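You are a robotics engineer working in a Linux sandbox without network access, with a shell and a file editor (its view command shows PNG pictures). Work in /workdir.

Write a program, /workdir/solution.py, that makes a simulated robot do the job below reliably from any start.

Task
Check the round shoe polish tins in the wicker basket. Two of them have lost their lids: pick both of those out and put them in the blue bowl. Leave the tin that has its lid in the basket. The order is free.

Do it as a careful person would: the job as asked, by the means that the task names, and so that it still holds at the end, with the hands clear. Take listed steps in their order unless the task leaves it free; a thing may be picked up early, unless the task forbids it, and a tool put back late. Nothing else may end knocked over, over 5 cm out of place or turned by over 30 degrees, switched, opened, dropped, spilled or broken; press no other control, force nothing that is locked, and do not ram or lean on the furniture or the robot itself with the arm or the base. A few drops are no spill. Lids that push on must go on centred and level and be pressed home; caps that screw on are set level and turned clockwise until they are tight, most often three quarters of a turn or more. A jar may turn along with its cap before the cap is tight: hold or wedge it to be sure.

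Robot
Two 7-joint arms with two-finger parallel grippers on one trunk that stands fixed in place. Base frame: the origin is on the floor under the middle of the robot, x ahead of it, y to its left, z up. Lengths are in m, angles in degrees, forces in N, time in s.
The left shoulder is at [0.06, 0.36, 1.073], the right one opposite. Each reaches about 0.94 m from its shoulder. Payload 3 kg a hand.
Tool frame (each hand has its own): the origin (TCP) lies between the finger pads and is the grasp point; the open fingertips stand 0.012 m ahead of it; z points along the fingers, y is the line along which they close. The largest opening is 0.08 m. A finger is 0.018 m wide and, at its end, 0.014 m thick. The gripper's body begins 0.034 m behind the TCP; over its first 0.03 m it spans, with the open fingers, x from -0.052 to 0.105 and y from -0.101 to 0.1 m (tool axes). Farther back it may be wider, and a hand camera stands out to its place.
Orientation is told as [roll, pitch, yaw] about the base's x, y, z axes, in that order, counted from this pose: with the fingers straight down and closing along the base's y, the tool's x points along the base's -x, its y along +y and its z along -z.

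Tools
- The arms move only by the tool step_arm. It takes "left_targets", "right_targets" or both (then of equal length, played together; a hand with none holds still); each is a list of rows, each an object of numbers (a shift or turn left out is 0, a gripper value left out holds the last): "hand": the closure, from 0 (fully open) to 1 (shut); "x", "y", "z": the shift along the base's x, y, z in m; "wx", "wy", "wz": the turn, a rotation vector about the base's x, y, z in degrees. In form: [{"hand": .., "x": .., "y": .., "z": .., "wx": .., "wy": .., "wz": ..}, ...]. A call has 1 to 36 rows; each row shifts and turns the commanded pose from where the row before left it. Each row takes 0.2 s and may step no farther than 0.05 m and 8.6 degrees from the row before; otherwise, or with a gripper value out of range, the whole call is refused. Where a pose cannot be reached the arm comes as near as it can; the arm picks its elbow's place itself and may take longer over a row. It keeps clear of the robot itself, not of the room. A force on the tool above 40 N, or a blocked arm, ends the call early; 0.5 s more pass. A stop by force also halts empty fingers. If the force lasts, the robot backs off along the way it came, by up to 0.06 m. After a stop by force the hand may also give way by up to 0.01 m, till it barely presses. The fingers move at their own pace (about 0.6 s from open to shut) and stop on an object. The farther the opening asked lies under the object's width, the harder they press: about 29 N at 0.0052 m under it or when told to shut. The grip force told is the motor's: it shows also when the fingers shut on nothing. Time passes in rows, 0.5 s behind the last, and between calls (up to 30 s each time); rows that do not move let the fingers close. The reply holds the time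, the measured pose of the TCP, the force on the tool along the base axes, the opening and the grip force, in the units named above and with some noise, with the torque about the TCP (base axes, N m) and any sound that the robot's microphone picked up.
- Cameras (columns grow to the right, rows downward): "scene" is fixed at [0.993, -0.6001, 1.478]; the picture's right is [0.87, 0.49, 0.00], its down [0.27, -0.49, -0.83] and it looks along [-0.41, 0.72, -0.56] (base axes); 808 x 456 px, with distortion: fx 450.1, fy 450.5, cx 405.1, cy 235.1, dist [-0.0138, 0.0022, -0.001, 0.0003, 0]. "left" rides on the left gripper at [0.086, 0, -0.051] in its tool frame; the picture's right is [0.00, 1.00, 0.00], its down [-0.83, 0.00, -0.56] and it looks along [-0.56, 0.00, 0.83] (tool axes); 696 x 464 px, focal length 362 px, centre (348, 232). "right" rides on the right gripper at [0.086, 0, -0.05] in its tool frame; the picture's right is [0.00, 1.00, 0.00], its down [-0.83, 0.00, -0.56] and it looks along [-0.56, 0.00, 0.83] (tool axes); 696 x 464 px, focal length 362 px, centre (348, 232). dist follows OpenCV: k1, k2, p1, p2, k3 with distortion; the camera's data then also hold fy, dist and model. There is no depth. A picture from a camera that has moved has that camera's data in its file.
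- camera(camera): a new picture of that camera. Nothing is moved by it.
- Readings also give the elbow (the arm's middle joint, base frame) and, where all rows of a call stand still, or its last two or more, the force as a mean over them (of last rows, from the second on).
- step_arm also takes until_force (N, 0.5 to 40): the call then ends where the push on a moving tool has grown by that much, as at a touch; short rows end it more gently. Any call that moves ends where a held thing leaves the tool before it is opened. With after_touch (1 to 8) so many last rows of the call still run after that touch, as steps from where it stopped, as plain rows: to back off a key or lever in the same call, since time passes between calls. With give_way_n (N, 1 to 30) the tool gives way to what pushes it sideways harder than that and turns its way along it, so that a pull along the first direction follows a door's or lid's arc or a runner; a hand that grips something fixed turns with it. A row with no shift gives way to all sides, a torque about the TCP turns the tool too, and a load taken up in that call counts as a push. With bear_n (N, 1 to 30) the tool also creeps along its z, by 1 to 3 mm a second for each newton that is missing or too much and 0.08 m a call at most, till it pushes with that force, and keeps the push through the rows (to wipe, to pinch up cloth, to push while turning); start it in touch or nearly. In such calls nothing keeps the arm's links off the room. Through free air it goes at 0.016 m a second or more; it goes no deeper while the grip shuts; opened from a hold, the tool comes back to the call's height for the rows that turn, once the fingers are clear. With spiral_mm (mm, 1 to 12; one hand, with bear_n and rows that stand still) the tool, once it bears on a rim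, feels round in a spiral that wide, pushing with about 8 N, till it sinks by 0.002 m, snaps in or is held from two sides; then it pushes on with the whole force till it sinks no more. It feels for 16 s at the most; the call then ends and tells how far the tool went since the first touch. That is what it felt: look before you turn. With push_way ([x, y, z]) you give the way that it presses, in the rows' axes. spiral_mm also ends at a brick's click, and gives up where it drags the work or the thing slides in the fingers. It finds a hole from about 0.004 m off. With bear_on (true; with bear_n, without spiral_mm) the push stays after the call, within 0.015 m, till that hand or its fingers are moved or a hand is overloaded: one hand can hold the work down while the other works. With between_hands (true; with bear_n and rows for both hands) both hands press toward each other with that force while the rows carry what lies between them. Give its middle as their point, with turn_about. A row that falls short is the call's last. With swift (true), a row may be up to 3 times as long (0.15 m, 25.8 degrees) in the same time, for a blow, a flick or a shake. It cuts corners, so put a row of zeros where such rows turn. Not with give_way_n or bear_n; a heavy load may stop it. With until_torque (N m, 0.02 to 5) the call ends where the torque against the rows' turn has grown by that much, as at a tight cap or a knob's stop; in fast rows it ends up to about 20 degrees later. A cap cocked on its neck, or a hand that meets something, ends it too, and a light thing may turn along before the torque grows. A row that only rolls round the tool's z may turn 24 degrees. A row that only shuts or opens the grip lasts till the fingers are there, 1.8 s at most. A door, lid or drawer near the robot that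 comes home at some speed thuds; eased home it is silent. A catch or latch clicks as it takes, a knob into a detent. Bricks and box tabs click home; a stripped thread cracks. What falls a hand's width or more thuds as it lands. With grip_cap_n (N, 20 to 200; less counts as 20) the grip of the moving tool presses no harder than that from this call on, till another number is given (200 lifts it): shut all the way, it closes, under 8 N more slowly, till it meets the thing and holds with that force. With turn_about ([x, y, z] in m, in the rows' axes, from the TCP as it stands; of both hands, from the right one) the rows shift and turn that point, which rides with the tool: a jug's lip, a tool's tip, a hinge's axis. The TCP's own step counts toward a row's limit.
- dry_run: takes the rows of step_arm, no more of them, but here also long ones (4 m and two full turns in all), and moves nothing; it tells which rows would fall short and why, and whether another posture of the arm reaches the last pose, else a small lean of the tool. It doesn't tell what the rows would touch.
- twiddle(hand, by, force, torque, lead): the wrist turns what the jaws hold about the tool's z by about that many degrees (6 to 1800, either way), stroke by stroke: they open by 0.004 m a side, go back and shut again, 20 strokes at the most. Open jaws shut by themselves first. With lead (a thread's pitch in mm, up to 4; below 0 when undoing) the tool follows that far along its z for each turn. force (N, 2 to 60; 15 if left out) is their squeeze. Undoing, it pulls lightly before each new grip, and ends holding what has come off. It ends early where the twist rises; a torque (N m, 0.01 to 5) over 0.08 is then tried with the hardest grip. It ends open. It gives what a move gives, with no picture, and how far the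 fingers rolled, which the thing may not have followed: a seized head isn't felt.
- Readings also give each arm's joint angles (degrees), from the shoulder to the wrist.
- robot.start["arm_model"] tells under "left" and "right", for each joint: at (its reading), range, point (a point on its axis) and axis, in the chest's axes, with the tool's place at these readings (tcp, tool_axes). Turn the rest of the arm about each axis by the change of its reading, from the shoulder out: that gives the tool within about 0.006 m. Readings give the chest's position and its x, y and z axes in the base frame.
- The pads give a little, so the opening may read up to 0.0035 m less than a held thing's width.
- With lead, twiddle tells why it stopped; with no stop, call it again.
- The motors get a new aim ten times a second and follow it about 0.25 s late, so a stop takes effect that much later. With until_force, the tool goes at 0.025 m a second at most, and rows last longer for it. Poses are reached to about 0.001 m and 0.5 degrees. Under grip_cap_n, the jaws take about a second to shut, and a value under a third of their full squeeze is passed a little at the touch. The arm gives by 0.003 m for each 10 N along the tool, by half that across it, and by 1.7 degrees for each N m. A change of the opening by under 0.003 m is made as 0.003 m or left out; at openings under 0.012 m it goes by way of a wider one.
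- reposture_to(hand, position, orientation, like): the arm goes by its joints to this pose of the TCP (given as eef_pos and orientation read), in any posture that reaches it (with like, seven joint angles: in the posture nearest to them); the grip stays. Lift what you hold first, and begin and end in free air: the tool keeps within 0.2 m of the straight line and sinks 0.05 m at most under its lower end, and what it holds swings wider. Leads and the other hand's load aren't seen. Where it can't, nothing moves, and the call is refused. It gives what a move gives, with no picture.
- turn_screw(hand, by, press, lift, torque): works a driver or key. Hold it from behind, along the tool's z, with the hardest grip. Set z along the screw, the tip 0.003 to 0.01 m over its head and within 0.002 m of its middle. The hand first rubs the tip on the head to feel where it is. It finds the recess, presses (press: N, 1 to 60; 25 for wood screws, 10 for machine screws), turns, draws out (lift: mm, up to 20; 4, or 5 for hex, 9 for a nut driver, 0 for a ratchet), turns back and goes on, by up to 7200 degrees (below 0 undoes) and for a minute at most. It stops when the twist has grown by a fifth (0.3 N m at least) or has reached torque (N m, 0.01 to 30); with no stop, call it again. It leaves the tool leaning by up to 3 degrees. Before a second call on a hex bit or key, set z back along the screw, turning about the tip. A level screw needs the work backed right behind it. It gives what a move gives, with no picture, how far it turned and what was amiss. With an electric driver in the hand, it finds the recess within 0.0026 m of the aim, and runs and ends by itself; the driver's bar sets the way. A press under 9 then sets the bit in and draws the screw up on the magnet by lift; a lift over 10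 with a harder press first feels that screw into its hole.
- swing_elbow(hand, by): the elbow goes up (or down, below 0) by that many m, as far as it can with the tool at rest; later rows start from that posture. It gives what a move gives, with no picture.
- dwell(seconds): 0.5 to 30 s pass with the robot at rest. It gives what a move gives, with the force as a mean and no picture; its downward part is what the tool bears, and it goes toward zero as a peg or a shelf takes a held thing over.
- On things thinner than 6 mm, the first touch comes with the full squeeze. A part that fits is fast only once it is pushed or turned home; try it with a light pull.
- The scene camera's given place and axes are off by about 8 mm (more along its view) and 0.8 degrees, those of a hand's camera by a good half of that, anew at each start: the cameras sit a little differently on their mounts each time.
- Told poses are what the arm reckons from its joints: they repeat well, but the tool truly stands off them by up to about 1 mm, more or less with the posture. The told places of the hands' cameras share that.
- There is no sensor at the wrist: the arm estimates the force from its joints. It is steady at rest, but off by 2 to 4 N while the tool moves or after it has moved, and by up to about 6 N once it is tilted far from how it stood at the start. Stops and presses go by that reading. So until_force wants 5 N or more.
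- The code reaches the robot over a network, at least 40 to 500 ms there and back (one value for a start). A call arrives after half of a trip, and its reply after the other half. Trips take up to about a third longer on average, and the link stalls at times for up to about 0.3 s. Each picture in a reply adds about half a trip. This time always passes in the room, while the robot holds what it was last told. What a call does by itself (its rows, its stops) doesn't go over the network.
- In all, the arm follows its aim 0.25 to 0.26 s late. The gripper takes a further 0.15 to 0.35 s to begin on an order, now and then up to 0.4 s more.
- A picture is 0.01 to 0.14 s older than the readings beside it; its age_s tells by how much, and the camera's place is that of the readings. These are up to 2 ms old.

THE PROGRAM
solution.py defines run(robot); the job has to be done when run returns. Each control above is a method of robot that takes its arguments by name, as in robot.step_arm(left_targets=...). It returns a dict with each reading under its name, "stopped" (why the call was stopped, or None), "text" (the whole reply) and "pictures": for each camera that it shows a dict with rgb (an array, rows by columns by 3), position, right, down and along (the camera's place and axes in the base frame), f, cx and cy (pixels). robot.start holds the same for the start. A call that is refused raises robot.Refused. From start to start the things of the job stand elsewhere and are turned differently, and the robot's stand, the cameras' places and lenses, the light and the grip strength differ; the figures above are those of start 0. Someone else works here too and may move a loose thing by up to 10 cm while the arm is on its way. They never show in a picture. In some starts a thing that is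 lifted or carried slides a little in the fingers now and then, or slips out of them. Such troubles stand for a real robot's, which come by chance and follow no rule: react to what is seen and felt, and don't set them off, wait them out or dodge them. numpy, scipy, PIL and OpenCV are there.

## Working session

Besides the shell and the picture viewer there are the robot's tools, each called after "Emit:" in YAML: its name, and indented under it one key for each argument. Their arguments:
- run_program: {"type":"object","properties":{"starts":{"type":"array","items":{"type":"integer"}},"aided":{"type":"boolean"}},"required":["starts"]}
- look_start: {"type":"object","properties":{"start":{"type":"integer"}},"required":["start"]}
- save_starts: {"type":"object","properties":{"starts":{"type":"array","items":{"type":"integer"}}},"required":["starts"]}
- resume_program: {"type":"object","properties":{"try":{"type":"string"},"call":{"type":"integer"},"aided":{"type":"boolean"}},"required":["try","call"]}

Start 0 reads:
clock: 0.0
left_eef_pos: [0.4863, 0.2325, 1.2219]
left_orientation: [0.0, -0.1, 0.0]
left_wrist_force: [0.0, 0.0, 0.0]
left_torque: [0.0, 0.0, 0.0]
left_grip_width: 0.08
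left_finger_force: 0.0
left_joint angles: [6.1, -21.0, 8.7, 118.3, 3.1, 82.4, 13.8]
left_elbow: [0.0219, 0.352, 1.3971]
right_eef_pos: [0.6143, -0.2566, 1.2683]
right_orientation: [0.0, 0.0, 0.0]
right_wrist_force: [0.0, 0.0, 0.0]
right_torque: [0.0, 0.0, 0.0]
right_grip_width: 0.08
right_finger_force: 0.0
right_joint angles: [5.6, 2.0, 5.1, 87.0, -0.2, 91.0, 10.7]
right_elbow: [0.1519, -0.344, 1.3859]
chest position: [-0.0002, -0.0001, 1.073]
chest axes: [[1.0, -0.0002, 0.0], [0.0002, 1.0, 0.0], [0.0, 0.0, 1.0]]
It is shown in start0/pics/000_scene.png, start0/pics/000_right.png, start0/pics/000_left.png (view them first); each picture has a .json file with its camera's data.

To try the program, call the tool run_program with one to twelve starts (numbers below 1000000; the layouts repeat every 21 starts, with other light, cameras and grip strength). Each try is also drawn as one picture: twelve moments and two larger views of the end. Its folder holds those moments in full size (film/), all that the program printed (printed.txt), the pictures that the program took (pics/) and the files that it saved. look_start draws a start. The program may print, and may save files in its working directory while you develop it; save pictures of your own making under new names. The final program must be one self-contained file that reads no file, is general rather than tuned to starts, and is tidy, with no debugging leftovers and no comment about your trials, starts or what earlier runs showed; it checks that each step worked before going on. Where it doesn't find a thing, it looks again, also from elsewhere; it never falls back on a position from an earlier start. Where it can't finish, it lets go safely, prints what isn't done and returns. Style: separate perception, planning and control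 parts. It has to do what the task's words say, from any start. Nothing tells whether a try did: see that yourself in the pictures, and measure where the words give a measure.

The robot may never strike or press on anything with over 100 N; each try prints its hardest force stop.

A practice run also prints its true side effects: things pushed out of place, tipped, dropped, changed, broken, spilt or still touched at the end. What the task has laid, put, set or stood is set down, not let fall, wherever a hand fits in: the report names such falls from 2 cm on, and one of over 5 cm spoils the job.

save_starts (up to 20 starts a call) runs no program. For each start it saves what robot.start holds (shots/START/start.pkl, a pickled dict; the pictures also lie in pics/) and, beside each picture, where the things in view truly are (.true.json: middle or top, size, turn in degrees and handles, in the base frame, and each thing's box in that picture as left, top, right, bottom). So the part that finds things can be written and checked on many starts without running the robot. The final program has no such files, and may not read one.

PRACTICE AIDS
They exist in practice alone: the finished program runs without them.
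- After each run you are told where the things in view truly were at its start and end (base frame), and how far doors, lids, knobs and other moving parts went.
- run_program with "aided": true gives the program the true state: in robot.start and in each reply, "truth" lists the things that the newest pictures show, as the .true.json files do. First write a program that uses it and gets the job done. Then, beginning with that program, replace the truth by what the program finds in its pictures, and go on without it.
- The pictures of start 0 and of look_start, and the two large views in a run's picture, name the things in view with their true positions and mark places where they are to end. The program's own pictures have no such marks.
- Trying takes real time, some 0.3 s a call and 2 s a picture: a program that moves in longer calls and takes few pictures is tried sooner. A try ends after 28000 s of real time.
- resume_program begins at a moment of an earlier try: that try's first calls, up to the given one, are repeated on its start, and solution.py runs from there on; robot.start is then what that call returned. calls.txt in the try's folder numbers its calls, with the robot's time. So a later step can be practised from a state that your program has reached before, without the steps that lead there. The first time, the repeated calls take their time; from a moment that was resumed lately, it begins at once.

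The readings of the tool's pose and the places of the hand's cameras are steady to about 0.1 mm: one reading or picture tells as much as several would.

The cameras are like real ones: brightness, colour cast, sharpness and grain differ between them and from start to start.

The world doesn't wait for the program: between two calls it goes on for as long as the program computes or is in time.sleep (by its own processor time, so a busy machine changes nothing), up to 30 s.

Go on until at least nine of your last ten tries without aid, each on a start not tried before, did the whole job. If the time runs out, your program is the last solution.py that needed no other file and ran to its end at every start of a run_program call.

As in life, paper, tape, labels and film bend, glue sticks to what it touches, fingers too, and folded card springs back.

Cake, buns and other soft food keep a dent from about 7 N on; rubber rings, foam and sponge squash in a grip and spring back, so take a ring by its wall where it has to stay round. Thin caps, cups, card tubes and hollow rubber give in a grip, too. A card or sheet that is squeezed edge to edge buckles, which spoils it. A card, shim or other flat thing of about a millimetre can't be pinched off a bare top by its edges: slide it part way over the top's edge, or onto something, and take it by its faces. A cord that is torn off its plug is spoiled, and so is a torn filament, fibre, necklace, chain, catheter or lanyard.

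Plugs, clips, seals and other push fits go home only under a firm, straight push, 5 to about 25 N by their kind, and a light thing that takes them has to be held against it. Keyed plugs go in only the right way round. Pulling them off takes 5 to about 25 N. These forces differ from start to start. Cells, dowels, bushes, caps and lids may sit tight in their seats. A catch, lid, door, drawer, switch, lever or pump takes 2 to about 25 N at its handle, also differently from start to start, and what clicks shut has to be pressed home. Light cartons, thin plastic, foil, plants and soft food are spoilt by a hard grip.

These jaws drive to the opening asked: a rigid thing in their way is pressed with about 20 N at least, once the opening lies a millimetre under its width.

```bash
cd /workdir; ls -laR . | head -50; cat start0/pics/*.json; nproc; python3 -c "import cv2, scipy, numpy; print(cv2.__version__, scipy.__version__, numpy.__version__)"; pip list 2>/dev/null
```

```text
.:
total 16
drwxr-xr-x  4 agent agent 4096 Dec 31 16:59 .
drwxr-xr-x 22 root  root  4096 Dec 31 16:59 ..
drwxr-xr-x  2 agent agent 4096 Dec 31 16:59 pics
drwxr-xr-x  3 agent agent 4096 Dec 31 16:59 start0

./pics:
total 8
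drwxr-xr-x 2 agent agent 4096 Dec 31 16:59 .
drwxr-xr-x 4 agent agent 4096 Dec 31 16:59 ..

./start0:
total 12
drwxr-xr-x 3 agent agent 4096 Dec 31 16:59 .
drwxr-xr-x 4 agent agent 4096 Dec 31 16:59 ..
drwxr-xr-x 2 agent agent 4096 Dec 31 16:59 pics

./start0/pics:
total 1476
drwxr-xr-x 2 agent agent   4096 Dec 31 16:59 .
drwxr-xr-x 3 agent agent   4096 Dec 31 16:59 ..
-rw-r--r-- 1 agent agent    194 Jan  1  1970 000_left.json
-rw-r--r-- 1 agent agent 480142 Jan  1  1970 000_left.png
-rw-r--r-- 1 agent agent    195 Jan  1  1970 000_right.json
-rw-r--r-- 1 agent agent 457145 Jan  1  1970 000_right.png
-rw-r--r-- 1 agent agent    273 Jan  1  1970 000_scene.json
-rw-r--r-- 1 agent agent 545788 Jan  1  1970 000_scene.png
{"position": [0.3992, 0.2317, 1.2722], "right": [0.001, 1.0, 0.0009], "down": [0.8257, -0.0013, 0.5641], "along": [0.5641, 0.0002, -0.8257], "f": 361.6, "cx": 348.0, "cy": 232.0, "age_s": 0.094}{"position": [0.5286, -0.2563, 1.32], "right": [-0.0005, 1.0, 0.0009], "down": [0.8267, -0.0001, 0.5627], "along": [0.5627, 0.0011, -0.8267], "f": 361.6, "cx": 348.0, "cy": 232.0, "age_s": 0.105}{"position": [0.993, -0.6001, 1.478], "right": [0.8718, 0.4898, 0.0], "down": [0.2733, -0.4865, -0.8298], "along": [-0.4064, 0.7235, -0.558], "f": 450.1, "cx": 405.1, "cy": 235.1, "fy": 450.5, "dist": [-0.0138, 0.0022, -0.001, 0.0003, 0], "model": "radial", "age_s": 0.091}2
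4.12.0 1.16.1 2.3.5
```

View /workdir/start0/pics/000_scene.png

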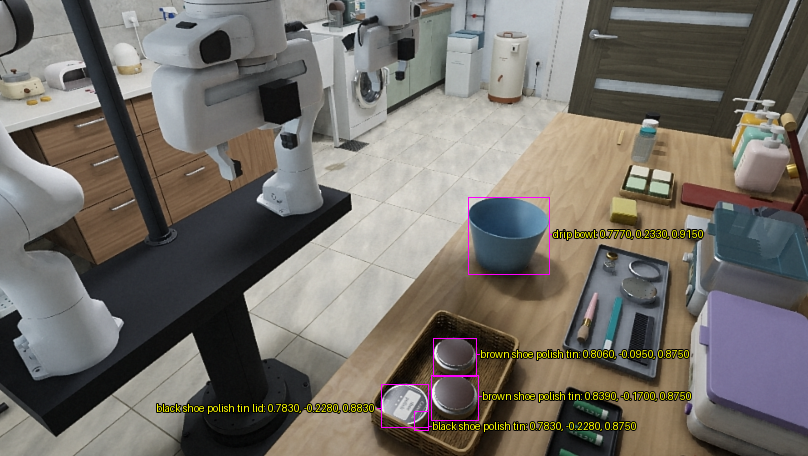

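View /workdir/start0/pics/000_right.png

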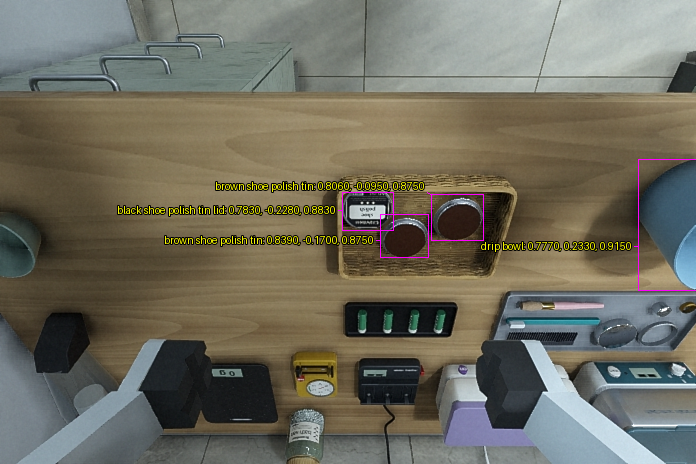

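View /workdir/start0/pics/000_left.png

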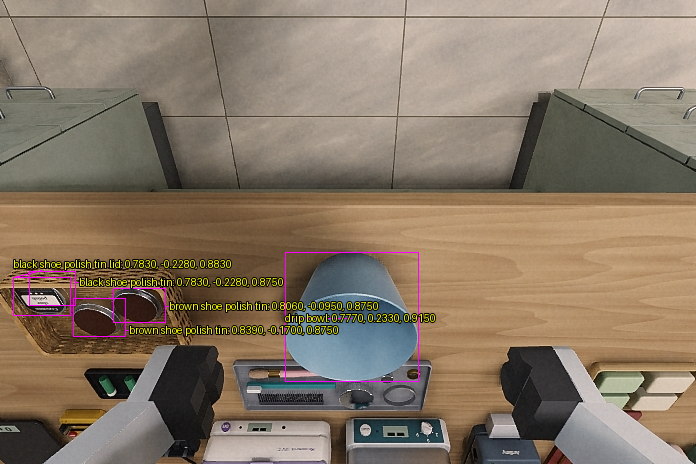

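Emit:
save_starts:
  starts: [0,1,2,3,4,5,6,7,8,9,10,11,12,13,14,15,16,17,18,19]

```text
shots/0: start.pkl, pics/000_scene.true.json, pics/000_right.true.json, pics/000_left.true.json
shots/1: start.pkl, pics/000_scene.true.json, pics/000_right.true.json, pics/000_left.true.json
shots/2: start.pkl, pics/000_scene.true.json, pics/000_right.true.json, pics/000_left.true.json
shots/3: start.pkl, pics/000_scene.true.json, pics/000_right.true.json, pics/000_left.true.json
shots/4: start.pkl, pics/000_scene.true.json, pics/000_right.true.json, pics/000_left.true.json
shots/5: start.pkl, pics/000_scene.true.json, pics/000_right.true.json, pics/000_left.true.json
shots/6: start.pkl, pics/000_scene.true.json, pics/000_right.true.json, pics/000_left.true.json
shots/7: start.pkl, pics/000_scene.true.json, pics/000_right.true.json, pics/000_left.true.json
shots/8: start.pkl, pics/000_scene.true.json, pics/000_right.true.json, pics/000_left.true.json
shots/9: start.pkl, pics/000_scene.true.json, pics/000_right.true.json, pics/000_left.true.json
shots/10: start.pkl, pics/000_scene.true.json, pics/000_right.true.json, pics/000_left.true.json
shots/11: start.pkl, pics/000_scene.true.json, pics/000_right.true.json, pics/000_left.true.json
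shots/12: start.pkl, pics/000_scene.true.json, pics/000_right.true.json, pics/000_left.true.json
shots/13: start.pkl, pics/000_scene.true.json, pics/000_right.true.json, pics/000_left.true.json
shots/14: start.pkl, pics/000_scene.true.json, pics/000_right.true.json, pics/000_left.true.json
shots/15: start.pkl, pics/000_scene.true.json, pics/000_right.true.json, pics/000_left.true.json
shots/16: start.pkl, pics/000_scene.true.json, pics/000_right.true.json, pics/000_left.true.json
shots/17: start.pkl, pics/000_scene.true.json, pics/000_right.true.json, pics/000_left.true.json
shots/18: start.pkl, pics/000_scene.true.json, pics/000_right.true.json, pics/000_left.true.json
shots/19: start.pkl, pics/000_scene.true.json, pics/000_right.true.json, pics/000_left.true.json
```

```bash
cd /workdir; ls shots shots/0 shots/0/pics; cat shots/0/pics/*.true.json; python3 -c "
import pickle
d=pickle.load(open('shots/0/start.pkl','rb'))
for k,v in d.items():
    if k=='pictures':
        for c,p in v.items(): print(c,{kk:(vv.shape if kk=='rgb' else vv) for kk,vv in p.items()})
    else: print(k,repr(v))
"
```

```text
shots:
0
1
10
11
12
13
14
15
16
17
18
19
2
3
4
5
6
7
8
9

shots/0:
pics
start.pkl

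shots/0/pics:
000_left.json
000_left.png
000_left.true.json
000_right.json
000_right.png
000_right.true.json
000_scene.json
000_scene.png
000_scene.true.json
{"time_s": 0.0, "things": [{"name": "brown shoe polish tin", "centre": [0.806, -0.095, 0.875], "size": [0.072, 0.072, 0.02], "yaw": -90.0, "tilt": 0, "foot_top_z": [0.865, 0.885], "box": [113, 288, 165, 322]}, {"name": "drip bowl", "centre": [0.777, 0.233, 0.915], "size": [0.17, 0.17, 0.111], "yaw": 155.0, "tilt": 0, "foot_top_z": [0.86, 0.971], "box": [285, 252, 418, 381]}, {"name": "brown shoe polish tin", "centre": [0.839, -0.17, 0.875], "size": [0.072, 0.072, 0.02], "yaw": -90.0, "tilt": 0, "foot_top_z": [0.865, 0.885], "box": [73, 298, 125, 336]}, {"name": "black shoe polish tin lid", "centre": [0.783, -0.228, 0.883], "size": [0.072, 0.072, 0.008], "yaw": -90.0, "tilt": 0, "foot_top_z": [0.879, 0.888], "box": [13, 277, 70, 315]}, {"name": "black shoe polish tin", "centre": [0.783, -0.228, 0.875], "size": [0.072, 0.072, 0.02], "yaw": -90.0, "tilt": 0, "foot_top_z": [0.865, 0.885], "box": [29, 271, 75, 305]}]}{"time_s": 0.0, "things": [{"name": "brown shoe polish tin", "centre": [0.806, -0.095, 0.875], "size": [0.072, 0.072, 0.02], "yaw": -90.0, "tilt": 0, "foot_top_z": [0.865, 0.885], "box": [431, 194, 483, 240]}, {"name": "drip bowl", "centre": [0.777, 0.233, 0.915], "size": [0.17, 0.17, 0.111], "yaw": 155.0, "tilt": 0, "foot_top_z": [0.86, 0.971], "box": [638, 159, 696, 290]}, {"name": "brown shoe polish tin", "centre": [0.839, -0.17, 0.875], "size": [0.072, 0.072, 0.02], "yaw": -90.0, "tilt": 0, "foot_top_z": [0.865, 0.885], "box": [380, 214, 428, 257]}, {"name": "black shoe polish tin lid", "centre": [0.783, -0.228, 0.883], "size": [0.072, 0.072, 0.008], "yaw": -90.0, "tilt": 0, "foot_top_z": [0.879, 0.888],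 "box": [342, 192, 393, 230]}, {"name": "black shoe polish tin", "centre": [0.783, -0.228, 0.875], "size": [0.072, 0.072, 0.02], "yaw": -90.0, "tilt": 0, "foot_top_z": [0.865, 0.885]}]}{"time_s": 0.0, "things": [{"name": "brown shoe polish tin", "centre": [0.806, -0.095, 0.875], "size": [0.072, 0.072, 0.02], "yaw": -90.0, "tilt": 0, "foot_top_z": [0.865, 0.885], "box": [433, 338, 476, 376]}, {"name": "drip bowl", "centre": [0.777, 0.233, 0.915], "size": [0.17, 0.17, 0.111], "yaw": 155.0, "tilt": 0, "foot_top_z": [0.86, 0.971], "box": [468, 197, 549, 274]}, {"name": "brown shoe polish tin", "centre": [0.839, -0.17, 0.875], "size": [0.072, 0.072, 0.02], "yaw": -90.0, "tilt": 0, "foot_top_z": [0.865, 0.885], "box": [431, 375, 478, 420]}, {"name": "black shoe polish tin lid", "centre": [0.783, -0.228, 0.883], "size": [0.072, 0.072, 0.008], "yaw": -90.0, "tilt": 0, "foot_top_z": [0.879, 0.888], "box": [381, 384, 428, 427]}, {"name": "black shoe polish tin", "centre": [0.783, -0.228, 0.875], "size": [0.072, 0.072, 0.02], "yaw": -90.0, "tilt": 0, "foot_top_z": [0.865, 0.885], "box": [414, 411, 428, 430]}]}stopped None
text 'clock: 0.0\nleft_eef_pos: [0.4863, 0.2325, 1.2219]\nleft_orientation: [0.0, -0.1, 0.0]\nleft_wrist_force: [0.0, 0.0, 0.0]\nleft_torque: [0.0, 0.0, 0.0]\nleft_grip_width: 0.08\nleft_finger_force: 0.0\nleft_joint angles: [6.1, -21.0, 8.7, 118.3, 3.1, 82.4, 13.8]\nleft_elbow: [0.0219, 0.352, 1.3971]\nright_eef_pos: [0.6143, -0.2566, 1.2683]\nright_orientation: [0.0, 0.0, 0.0]\nright_wrist_force: [0.0, 0.0, 0.0]\nright_torque: [0.0, 0.0, 0.0]\nright_grip_width: 0.08\nright_finger_force: 0.0\nright_joint angles: [5.6, 2.0, 5.1, 87.0, -0.2, 91.0, 10.7]\nright_elbow: [0.1519, -0.344, 1.3859]\nchest position: [-0.0002, -0.0001, 1.073]\nchest axes: [[1.0, -0.0002, 0.0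], [0.0002, 1.0, 0.0], [0.0, 0.0, 1.0]]'
clock 0.0
left_eef_pos [0.4863, 0.2325, 1.2219]
left_orientation [0.0, -0.1, 0.0]
left_wrist_force [0.0, 0.0, 0.0]
left_torque [0.0, 0.0, 0.0]
left_grip_width 0.08
left_finger_force 0.0
left_joint angles [6.1, -21.0, 8.7, 118.3, 3.1, 82.4, 13.8]
left_elbow [0.0219, 0.352, 1.3971]
right_eef_pos [0.6143, -0.2566, 1.2683]
right_orientation [0.0, 0.0, 0.0]
right_wrist_force [0.0, 0.0, 0.0]
right_torque [0.0, 0.0, 0.0]
right_grip_width 0.08
right_finger_force 0.0
right_joint angles [5.6, 2.0, 5.1, 87.0, -0.2, 91.0, 10.7]
right_elbow [0.1519, -0.344, 1.3859]
chest position [-0.0002, -0.0001, 1.073]
chest axes [[1.0, -0.0002, 0.0], [0.0002, 1.0, 0.0], [0.0, 0.0, 1.0]]
scene {'position': array([ 0.993 , -0.6001,  1.478 ]), 'right': array([0.8718, 0.4898, 0.    ]), 'down': array([ 0.2733, -0.4865, -0.8298]), 'along': array([-0.4064,  0.7235, -0.558 ]), 'f': 450.1, 'cx': 405.1, 'cy': 235.1, 'fy': 450.5, 'dist': array([-0.0138,  0.0022, -0.001 ,  0.0003,  0.    ]), 'model': 'radial', 'age_s': 0.091, 'rgb': (456, 808, 3)}
right {'position': array([ 0.5286, -0.2563,  1.32  ]), 'right': array([-5.e-04,  1.e+00,  9.e-04]), 'down': array([ 8.267e-01, -1.000e-04,  5.627e-01]), 'along': array([ 0.5627,  0.0011, -0.8267]), 'f': 361.6, 'cx': 348.0, 'cy': 232.0, 'age_s': 0.105, 'rgb': (464, 696, 3)}
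left {'position': array([0.3992, 0.2317, 1.2722]), 'right': array([1.e-03, 1.e+00, 9.e-04]), 'down': array([ 0.8257, -0.0013,  0.5641]), 'along': array([ 5.641e-01,  2.000e-04, -8.257e-01]), 'f': 361.6, 'cx': 348.0, 'cy': 232.0, 'age_s': 0.094, 'rgb': (464, 696, 3)}
arm_model {'left': {'at': [6.13, -21.04, 8.67, 118.33, 3.12, 82.44, 13.8], 'range': [[-164.0, 164.0], [-99.0, 99.0], [-164.0, 164.0], [6.0, 174.0], [-164.0, 164.0], [-33.0, 179.0], [-209.0, 119.0]], 'point': [[0.06, 0.36, 0.0], [0.06, 0.36, 0.0], [-0.0528, 0.3721, 0.2949], [0.0215, 0.3516, 0.3242], [0.4006, 0.2537, 0.3558], [0.4006, 0.2537, 0.3558], [0.4862, 0.2327, 0.2489]], 'axis': [[0.0, 0.0, -1.0], [0.1069, 0.9943, 0.0], [0.357, -0.0384, -0.9333], [0.2456, 0.9679, 0.0541], [-0.9627, 0.237, 0.1304], [0.239, 0.971, 0.0002], [-0.0012, 0.0, 1.0]], 'slides': [False, False, False, False, False, False, False], 'tcp': [0.4863, 0.2326, 0.1489], 'tool_axes': [[-1.0, 0.0005, -0.0012], [0.0005, 1.0, 0.0], [0.0012, 0.0, -1.0]]}, 'right': {'at': [5.57, 2.0, 5.14, 86.98, -0.17, 91.05, 10.66], 'range': [[-164.0, 164.0], [-99.0, 99.0], [-164.0, 164.0], [6.0, 174.0], [-164.0, 164.0], [-33.0, 179.0], [-209.0, 119.0]], 'point': [[0.06, -0.36, 0.0], [0.06, -0.36, 0.0], [0.071, -0.3589, 0.3158], [0.152, -0.3436, 0.3129], [0.5279, -0.2728, 0.4023], [0.5279, -0.2728, 0.4023], [0.6143, -0.2565, 0.2952]], 'axis': [[0.0, 0.0, 1.0], [-0.0971, 0.9953, 0.0], [0.0348, 0.0034, 0.9994], [-0.1858, 0.9826, 0.0031], [0.9824, 0.1857, 0.0178], [-0.1858, 0.9826, 0.0001], [-0.0004, 0.0, -1.0]], 'slides': [False, False, False, False, False, False, False], 'tcp': [0.6142, -0.2565, 0.1952], 'tool_axes': [[-1.0, -0.0007, 0.0004], [-0.0007, 1.0, 0.0], [-0.0004, 0.0, -1.0]]}}
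```

```bash
cd /workdir; cat > summ.py <<'E'
import pickle,json,glob,sys,numpy as np
for s in sorted(int(x.split('/')[-1]) for x in glob.glob('shots/*')):
    d=pickle.load(open(f'shots/{s}/start.pkl','rb'))
    T={}
    seen={}
    for c in ['scene','left','right']:
        for t in json.load(open(f'shots/{s}/pics/000_{c}.true.json'))['things']:
            k=(t['name'],tuple(t['centre']))
            T[k]=t; seen.setdefault(k,'')
            if 'box' in t: seen[k]+=c[0]
    print(s,'L',d['left_eef_pos'],d['left_orientation'],'R',d['right_eef_pos'],d['right_orientation'],'chest',d['chest position'],'cam',d['pictures']['scene']['position'],d['pictures']['scene']['f'],d['pictures']['left']['f'],d['pictures']['right']['f'])
    for k,t in sorted(T.items()): print('    ',t['name'],t['centre'],t['size'],t['yaw'],t['tilt'],t['foot_top_z'],seen[k])
E
python3 summ.py
cat > mont.py <<'E'
import cv2,numpy as np,sys
for g in range(5):
    rows=[]
    for s in range(g*4,g*4+4):
        ims=[cv2.imread(f'shots/{s}/pics/000_{c}.png') for c in ['scene','left','right']]
        ims=[cv2.resize(i,(int(i.shape[1]*400/i.shape[0]),400),interpolation=cv2.INTER_AREA) for i in ims]
        r=np.hstack(ims); cv2.putText(r,str(s),(10,30),0,1,(0,0,255),2); rows.append(r)
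    w=min(r.shape[1] for r in rows)
    cv2.imwrite(f'/tmp/m{g}.jpg',np.vstack([r[:,:w] for r in rows]))
E
python3 mont.py
```

```text
0 L [0.4863, 0.2325, 1.2219] [0.0, -0.1, 0.0] R [0.6143, -0.2566, 1.2683] [0.0, 0.0, 0.0] chest [-0.0002, -0.0001, 1.073] cam [ 0.993  -0.6001  1.478 ] 450.1 361.6 361.6
     black shoe polish tin [0.783, -0.228, 0.875] [0.072, 0.072, 0.02] -90.0 0 [0.865, 0.885] sl
     black shoe polish tin lid [0.783, -0.228, 0.883] [0.072, 0.072, 0.008] -90.0 0 [0.879, 0.888] slr
     brown shoe polish tin [0.806, -0.095, 0.875] [0.072, 0.072, 0.02] -90.0 0 [0.865, 0.885] slr
     brown shoe polish tin [0.839, -0.17, 0.875] [0.072, 0.072, 0.02] -90.0 0 [0.865, 0.885] slr
     drip bowl [0.777, 0.233, 0.915] [0.17, 0.17, 0.111] 155.0 0 [0.86, 0.971] slr
1 L [0.5529, 0.1246, 1.1888] [0.0, 0.0, 0.0] R [0.4968, -0.2409, 1.2398] [0.0, 0.0, -0.2] chest [-0.0, 0.0001, 1.073] cam [ 0.7639 -0.5706  1.6434] 462.6 361.6 361.6
     black shoe polish tin [0.709, -0.278, 0.875] [0.072, 0.072, 0.02] -90.0 0 [0.865, 0.885] sl
     black shoe polish tin lid [0.709, -0.278, 0.883] [0.072, 0.072, 0.008] -90.0 0 [0.879, 0.888] slr
     brown shoe polish tin [0.732, -0.145, 0.875] [0.072, 0.072, 0.02] -90.0 0 [0.865, 0.885] slr
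     brown shoe polish tin [0.765, -0.22, 0.875] [0.072, 0.072, 0.02] -90.0 0 [0.865, 0.885] slr
     drip bowl [0.71, 0.133, 0.915] [0.17, 0.17, 0.111] 79.0 0 [0.86, 0.971] slr
     welcome basket [0.747, -0.2, 0.882] [0.24, 0.16, 0.045] -90.0 0 [0.86, 0.905] slr
2 L [0.5423, 0.1948, 1.1928] [0.0, 0.1, 0.0] R [0.4922, -0.1625, 1.2631] [0.0, 0.0, -0.1] chest [0.0001, 0.0001, 1.073] cam [ 0.9877 -0.2788  1.6662] 483.9 361.6 361.6
     black shoe polish tin [0.665, -0.178, 0.875] [0.072, 0.072, 0.02] -90.0 0 [0.865, 0.885] sl
     black shoe polish tin lid [0.665, -0.178, 0.883] [0.072, 0.072, 0.008] -90.0 0 [0.879, 0.888] slr
     brown shoe polish tin [0.688, -0.045, 0.875] [0.072, 0.072, 0.02] -90.0 0 [0.865, 0.885] slr
     brown shoe polish tin [0.721, -0.12, 0.875] [0.072, 0.072, 0.02] -90.0 0 [0.865, 0.885] slr
     drip bowl [0.703, 0.18, 0.915] [0.17, 0.17, 0.111] -90.0 0 [0.86, 0.971] slr
     welcome basket [0.703, -0.1, 0.882] [0.24, 0.16, 0.045] -90.0 0 [0.86, 0.905] slr
3 L [0.55, 0.2159, 1.282] [0.0, -0.1, -0.1] R [0.5935, -0.1982, 1.2055] [0.0, 0.1, 0.0] chest [-0.0001, -0.0, 1.0731] cam [1.0497 0.4237 1.6211] 615.0 361.6 361.6
     black shoe polish tin [0.674, -0.178, 0.875] [0.072, 0.072, 0.02] -90.0 0 [0.865, 0.885] slr
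     black shoe polish tin lid [0.674, -0.178, 0.883] [0.072, 0.072, 0.008] -90.0 0 [0.879, 0.888] slr
     brown shoe polish tin [0.697, -0.045, 0.875] [0.072, 0.072, 0.02] -90.0 0 [0.865, 0.885] slr
     brown shoe polish tin [0.73, -0.12, 0.875] [0.072, 0.072, 0.02] -90.0 0 [0.865, 0.885] slr
     drip bowl [0.719, 0.239, 0.915] [0.17, 0.17, 0.111] -91.0 0 [0.86, 0.971] slr
     welcome basket [0.712, -0.1, 0.882] [0.24, 0.16, 0.045] -90.0 0 [0.86, 0.905] slr
4 L [0.4993, 0.1785, 1.2693] [0.0, 0.0, 0.0] R [0.5988, -0.3305, 1.2406] [0.0, 0.0, 0.0] chest [0.0001, 0.0, 1.073] cam [1.0417 0.549  2.0229] 615.0 361.6 361.6
     black shoe polish tin [0.677, -0.278, 0.875] [0.072, 0.072, 0.02] -90.0 0 [0.865, 0.885] slr
     black shoe polish tin lid [0.677, -0.278, 0.883] [0.072, 0.072, 0.008] -90.0 0 [0.879, 0.888] slr
     brown shoe polish tin [0.7, -0.145, 0.875] [0.072, 0.072, 0.02] -90.0 0 [0.865, 0.885] slr
     brown shoe polish tin [0.733, -0.22, 0.875] [0.072, 0.072, 0.02] -90.0 0 [0.865, 0.885] slr
     drip bowl [0.739, 0.24, 0.915] [0.17, 0.17, 0.111] 86.0 0 [0.86, 0.971] sl
     welcome basket [0.715, -0.2, 0.882] [0.24, 0.16, 0.045] -90.0 0 [0.86, 0.905] slr
5 L [0.5378, 0.2104, 1.2085] [0.0, 0.0, -0.1] R [0.5077, -0.1707, 1.2151] [0.0, 0.0, 0.0] chest [-0.0001, 0.0001, 1.073] cam [1.0926 0.3487 1.7505] 576.2 361.6 361.6
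     black shoe polish tin [0.746, -0.228, 0.875] [0.072, 0.072, 0.02] -90.0 0 [0.865, 0.885] sl
     black shoe polish tin lid [0.746, -0.228, 0.883] [0.072, 0.072, 0.008] -90.0 0 [0.879, 0.888] slr
     brown shoe polish tin [0.769, -0.095, 0.875] [0.072, 0.072, 0.02] -90.0 0 [0.865, 0.885] slr
     brown shoe polish tin [0.802, -0.17, 0.875] [0.072, 0.072, 0.02] -90.0 0 [0.865, 0.885] slr
     drip bowl [0.766, 0.262, 0.915] [0.17, 0.17, 0.111] 165.0 0 [0.86, 0.971] slr
     welcome basket [0.784, -0.15, 0.882] [0.24, 0.16, 0.045] -90.0 0 [0.86, 0.905] slr
6 L [0.4431, 0.1979, 1.2905] [0.0, 0.0, 0.1] R [0.6201, -0.25, 1.2645] [0.0, 0.0, -0.1] chest [0.0002, -0.0001, 1.073] cam [1.2901 0.1121 1.5681] 579.9 361.6 361.6
     black shoe polish tin [0.673, -0.228, 0.875] [0.072, 0.072, 0.02] -90.0 0 [0.865, 0.885] slr
     black shoe polish tin lid [0.673, -0.228, 0.883] [0.072, 0.072, 0.008] -90.0 0 [0.879, 0.888] slr
     brown shoe polish tin [0.696, -0.095, 0.875] [0.072, 0.072, 0.02] -90.0 0 [0.865, 0.885] slr
     brown shoe polish tin [0.729, -0.17, 0.875] [0.072, 0.072, 0.02] -90.0 0 [0.865, 0.885] slr
     drip bowl [0.726, 0.294, 0.915] [0.17, 0.17, 0.111] -108.0 0 [0.86, 0.971] sl
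     welcome basket [0.711, -0.15, 0.882] [0.24, 0.16, 0.045] -90.0 0 [0.86, 0.905] slr
7 L [0.6447, 0.1474, 1.1902] [0.0, 0.0, 0.1] R [0.4762, -0.3096, 1.2634] [0.1, -0.1, -0.2] chest [-0.0001, 0.0, 1.0729] cam [ 1.0937 -0.7068  1.8482] 615.0 361.6 361.6
     bangle [0.905, 0.28, 0.868] [0.064, 0.064, 0.008] -90.0 0 [0.864, 0.872] slr
     black shoe polish tin [0.622, -0.278, 0.875] [0.072, 0.072, 0.02] -90.0 0 [0.865, 0.885] s
     black shoe polish tin lid [0.622, -0.278, 0.883] [0.072, 0.072, 0.008] -90.0 0 [0.879, 0.888] sr
     brown shoe polish tin [0.645, -0.145, 0.875] [0.072, 0.072, 0.02] -90.0 0 [0.865, 0.885] slr
     brown shoe polish tin [0.678, -0.22, 0.875] [0.072, 0.072, 0.02] -90.0 0 [0.865, 0.885] slr
     cleaning tray [0.875, 0.15, 0.867] [0.36, 0.15, 0.014] -90.0 0 [0.86, 0.874] slr
     comb [0.92, 0.065, 0.867] [0.13, 0.033, 0.006] -90.0 0 [0.864, 0.87] slr
     drip bowl [0.665, 0.192, 0.915] [0.17, 0.17, 0.111] 79.0 0 [0.86, 0.971] slr
     gold ring [0.835, 0.3, 0.868] [0.024, 0.024, 0.008] -90.0 0 [0.864, 0.872] sl
     make-up brush [0.827, 0.07, 0.872] [0.019, 0.019, 0.15] -2.0 89 [0.859, 0.885] slr
     shower rose [0.9, 0.195, 0.872] [0.068, 0.068, 0.016] -90.0 0 [0.864, 0.88] slr
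     tap aerator [0.835, 0.25, 0.872] [0.024, 0.024, 0.016] -90.0 0 [0.864, 0.88] slr
     toothbrush [0.87, 0.07, 0.873] [0.17, 0.013, 0.018] -90.0 0 [0.864, 0.882] slr
     welcome basket [0.66, -0.2, 0.882] [0.24, 0.16, 0.045] -90.0 0 [0.86, 0.905] slr
8 L [0.5432, 0.2331, 1.2221] [0.0, 0.0, 0.1] R [0.6068, -0.2212, 1.2086] [0.0, 0.0, 0.0] chest [0.0, 0.0002, 1.0731] cam [0.8749 0.6627 1.5889] 587.0 361.6 361.6
     black shoe polish tin [0.655, -0.228, 0.875] [0.072, 0.072, 0.02] -90.0 0 [0.865, 0.885] slr
     black shoe polish tin lid [0.655, -0.228, 0.883] [0.072, 0.072, 0.008] -90.0 0 [0.879, 0.888] sr
     brown shoe polish tin [0.678, -0.095, 0.875] [0.072, 0.072, 0.02] -90.0 0 [0.865, 0.885] slr
     brown shoe polish tin [0.711, -0.17, 0.875] [0.072, 0.072, 0.02] -90.0 0 [0.865, 0.885] slr
     drip bowl [0.684, 0.259, 0.915] [0.17, 0.17, 0.111] 122.0 0 [0.86, 0.971] sl
     rechargeable cell [0.903, -0.229, 0.871] [0.014, 0.014, 0.05] -90.0 90 [0.862, 0.88] slr
     welcome basket [0.693, -0.15, 0.882] [0.24, 0.16, 0.045] -90.0 0 [0.86, 0.905] slr
9 L [0.6197, 0.3128, 1.1842] [0.0, 0.0, 0.0] R [0.6088, -0.1691, 1.206] [0.0, 0.0, 0.0] chest [-0.0, -0.0, 1.073] cam [1.1349 0.688  1.5205] 615.0 361.6 361.6
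     black shoe polish tin [0.692, -0.238, 0.875] [0.072, 0.072, 0.02] -90.0 0 [0.865, 0.885] sr
     black shoe polish tin lid [0.692, -0.238, 0.883] [0.072, 0.072, 0.008] -90.0 0 [0.879, 0.888] sr
     brown shoe polish tin [0.715, -0.105, 0.875] [0.072, 0.072, 0.02] -90.0 0 [0.865, 0.885] sr
     brown shoe polish tin [0.748, -0.18, 0.875] [0.072, 0.072, 0.02] -90.0 0 [0.865, 0.885] sr
     drip bowl [0.685, 0.358, 0.915] [0.17, 0.17, 0.111] -53.0 0 [0.86, 0.971] sl
     gold ring [0.905, 0.34, 0.868] [0.024, 0.024, 0.008] -90.0 0 [0.864, 0.872] lr
     tap aerator [0.905, 0.29, 0.872] [0.024, 0.024, 0.016] -90.0 0 [0.864, 0.88] lr
     welcome basket [0.73, -0.16, 0.882] [0.24, 0.16, 0.045] -90.0 0 [0.86, 0.905] slr
10 L [0.5588, 0.1933, 1.2167] [0.0, 0.0, 0.0] R [0.5203, -0.3237, 1.2876] [0.0, 0.0, 0.0] chest [0.0001, 0.0001, 1.0731] cam [ 1.1283 -0.4026  1.5746] 491.8 361.6 361.6
     black shoe polish tin lid [0.692, -0.242, 0.883] [0.072, 0.072, 0.008] -90.0 0 [0.879, 0.888] slr
     brown shoe polish tin [0.715, -0.109, 0.875] [0.072, 0.072, 0.02] -90.0 0 [0.865, 0.885] slr
     brown shoe polish tin [0.748, -0.184, 0.875] [0.072, 0.072, 0.02] -90.0 0 [0.865, 0.885] slr
     drip bowl [0.685, 0.148, 0.915] [0.17, 0.17, 0.111] -80.0 0 [0.86, 0.971] slr
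11 L [0.561, 0.1741, 1.2297] [0.0, 0.0, 0.0] R [0.4908, -0.1843, 1.2671] [-0.1, 0.1, 0.0] chest [0.0001, 0.0001, 1.073] cam [0.9908 0.6356 1.5863] 524.9 361.6 361.6
     brown shoe polish tin [0.77, -0.095, 0.875] [0.072, 0.072, 0.02] -90.0 0 [0.865, 0.885] slr
     brown shoe polish tin [0.803, -0.17, 0.875] [0.072, 0.072, 0.02] -90.0 0 [0.865, 0.885] slr
     drip bowl [0.774, 0.241, 0.915] [0.17, 0.17, 0.111] 103.0 0 [0.86, 0.971] slr
12 L [0.5585, 0.2007, 1.206] [0.0, 0.0, 0.0] R [0.5603, -0.2226, 1.2177] [0.0, 0.0, 0.0] chest [0.0001, -0.0001, 1.0729] cam [ 1.0599 -0.5252  1.4823] 477.8 361.6 361.6
     black shoe polish tin [0.724, -0.228, 0.875] [0.072, 0.072, 0.02] -90.0 0 [0.865, 0.885] sl
     black shoe polish tin lid [0.724, -0.228, 0.883] [0.072, 0.072, 0.008] -90.0 0 [0.879, 0.888] slr
     brown shoe polish tin [0.747, -0.095, 0.875] [0.072, 0.072, 0.02] -90.0 0 [0.865, 0.885] slr
     brown shoe polish tin [0.78, -0.17, 0.875] [0.072, 0.072, 0.02] -90.0 0 [0.865, 0.885] slr
     drip bowl [0.733, 0.118, 0.915] [0.17, 0.17, 0.111] -91.0 0 [0.86, 0.971] slr
     welcome basket [0.762, -0.15, 0.882] [0.24, 0.16, 0.045] -90.0 0 [0.86, 0.905] slr
13 L [0.6366, 0.2418, 1.2188] [-0.1, -0.1, 0.0] R [0.481, -0.2051, 1.2836] [0.0, 0.0, -0.1] chest [0.0001, -0.0, 1.0731] cam [ 0.72   -0.4659  1.7178] 510.0 361.6 361.6
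     brown shoe polish tin [0.765, -0.039, 0.875] [0.072, 0.072, 0.02] -90.0 0 [0.865, 0.885] slr
     brown shoe polish tin [0.798, -0.114, 0.875] [0.072, 0.072, 0.02] -90.0 0 [0.865, 0.885] slr
     drip bowl [0.75, 0.218, 0.915] [0.17, 0.17, 0.111] -122.0 0 [0.86, 0.971] slr
14 L [0.5054, 0.1733, 1.1888] [0.0, 0.0, 0.0] R [0.5995, -0.2721, 1.2911] [0.0, -0.1, 0.0] chest [-0.0, -0.0, 1.0729] cam [0.889  0.4376 1.7417] 463.5 361.6 361.6
     black shoe polish tin [0.696, -0.228, 0.875] [0.072, 0.072, 0.02] -90.0 0 [0.865, 0.885] slr
     black shoe polish tin lid [0.696, -0.228, 0.883] [0.072, 0.072, 0.008] -90.0 0 [0.879, 0.888] slr
     brown shoe polish tin [0.719, -0.095, 0.875] [0.072, 0.072, 0.02] -90.0 0 [0.865, 0.885] slr
     brown shoe polish tin [0.752, -0.17, 0.875] [0.072, 0.072, 0.02] -90.0 0 [0.865, 0.885] slr
     drip bowl [0.723, 0.238, 0.915] [0.17, 0.17, 0.111] 9.0 0 [0.86, 0.971] slr
15 L [0.4941, 0.2025, 1.1897] [0.0, 0.0, -0.1] R [0.4694, -0.1227, 1.2749] [0.0, 0.0, 0.0] chest [-0.0, -0.0001, 1.0729] cam [0.7327 0.7032 1.6153] 497.0 361.6 361.6
     brown shoe polish tin [0.715, -0.045, 0.875] [0.072, 0.072, 0.02] -90.0 0 [0.865, 0.885] slr
     brown shoe polish tin [0.748, -0.12, 0.875] [0.072, 0.072, 0.02] -90.0 0 [0.865, 0.885] slr
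     drip bowl [0.723, 0.263, 0.915] [0.17, 0.17, 0.111] 70.0 0 [0.86, 0.971] slr
16 L [0.5596, 0.2265, 1.289] [0.0, 0.0, 0.0] R [0.548, -0.1729, 1.2656] [0.0, 0.0, 0.0] chest [0.0, 0.0, 1.0729] cam [ 0.9424 -0.5623  1.5392] 428.2 361.6 361.6
     black shoe polish tin [0.744, -0.228, 0.875] [0.072, 0.072, 0.02] -90.0 0 [0.865, 0.885] sl
     black shoe polish tin lid [0.744, -0.228, 0.883] [0.072, 0.072, 0.008] -90.0 0 [0.879, 0.888] slr
     brown shoe polish tin [0.767, -0.095, 0.875] [0.072, 0.072, 0.02] -90.0 0 [0.865, 0.885] slr
     brown shoe polish tin [0.8, -0.17, 0.875] [0.072, 0.072, 0.02] -90.0 0 [0.865, 0.885] slr
     drip bowl [0.687, 0.306, 0.915] [0.17, 0.17, 0.111] -25.0 0 [0.86, 0.971] slr
17 L [0.5144, 0.2209, 1.2668] [0.0, -0.1, 0.0] R [0.5766, -0.2307, 1.2266] [0.0, 0.0, 0.0] chest [0.0002, -0.0, 1.0732] cam [ 1.1508 -0.297   1.6164] 489.8 361.6 361.6
     black shoe polish tin [0.652, -0.278, 0.875] [0.072, 0.072, 0.02] -90.0 0 [0.865, 0.885] slr
     black shoe polish tin lid [0.652, -0.278, 0.883] [0.072, 0.072, 0.008] -90.0 0 [0.879, 0.888] slr
     brown shoe polish tin [0.675, -0.145, 0.875] [0.072, 0.072, 0.02] -90.0 0 [0.865, 0.885] slr
     brown shoe polish tin [0.708, -0.22, 0.875] [0.072, 0.072, 0.02] -90.0 0 [0.865, 0.885] slr
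     drip bowl [0.689, 0.235, 0.915] [0.17, 0.17, 0.111] -31.0 0 [0.86, 0.971] slr
     welcome basket [0.69, -0.2, 0.882] [0.24, 0.16, 0.045] -90.0 0 [0.86, 0.905] slr
18 L [0.5181, 0.1791, 1.2805] [0.0, -0.2, 0.0] R [0.5047, -0.2309, 1.255] [0.0, 0.1, -0.1] chest [0.0001, -0.0001, 1.073] cam [1.1477 0.5498 1.4848] 615.0 361.6 361.6
     brown shoe polish tin [0.815, -0.173, 0.875] [0.072, 0.072, 0.02] -90.0 0 [0.865, 0.885] slr
     brown shoe polish tin [0.848, -0.248, 0.875] [0.072, 0.072, 0.02] -90.0 0 [0.865, 0.885] slr
     drip bowl [0.799, 0.132, 0.915] [0.17, 0.17, 0.111] -52.0 0 [0.86, 0.971] slr
19 L [0.6445, 0.2094, 1.2116] [0.0, 0.0, 0.0] R [0.4864, -0.1886, 1.2873] [0.0, 0.1, -0.1] chest [0.0001, 0.0, 1.0731] cam [ 0.625  -0.608   1.4807] 498.7 361.6 361.6
     black shoe polish tin [0.614, -0.178, 0.875] [0.072, 0.072, 0.02] -90.0 0 [0.865, 0.885] slr
     black shoe polish tin lid [0.614, -0.178, 0.883] [0.072, 0.072, 0.008] -90.0 0 [0.879, 0.888] sr
     brown shoe polish tin [0.637, -0.045, 0.875] [0.072, 0.072, 0.02] -90.0 0 [0.865, 0.885] slr
     brown shoe polish tin [0.67, -0.12, 0.875] [0.072, 0.072, 0.02] -90.0 0 [0.865, 0.885] slr
     cleaning tray [0.867, 0.25, 0.867] [0.36, 0.15, 0.014] -90.0 0 [0.86, 0.874] slr
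     comb [0.912, 0.165, 0.867] [0.13, 0.033, 0.006] -90.0 0 [0.864, 0.87] slr
     drip bowl [0.68, 0.152, 0.915] [0.17, 0.17, 0.111] 171.0 0 [0.86, 0.971] slr
     gold ring [0.827, 0.4, 0.868] [0.024, 0.024, 0.008] -90.0 0 [0.864, 0.872] slr
     make-up brush [0.819, 0.17, 0.872] [0.019, 0.019, 0.15] -2.0 89 [0.859, 0.885] slr
     shower rose [0.892, 0.295, 0.872] [0.068, 0.068, 0.016] -90.0 0 [0.864, 0.88] slr
     tap aerator [0.827, 0.35, 0.872] [0.024, 0.024, 0.016] -90.0 0 [0.864, 0.88] slr
     toothbrush [0.862, 0.17, 0.873] [0.17, 0.013, 0.018] -90.0 0 [0.864, 0.882] slr
```

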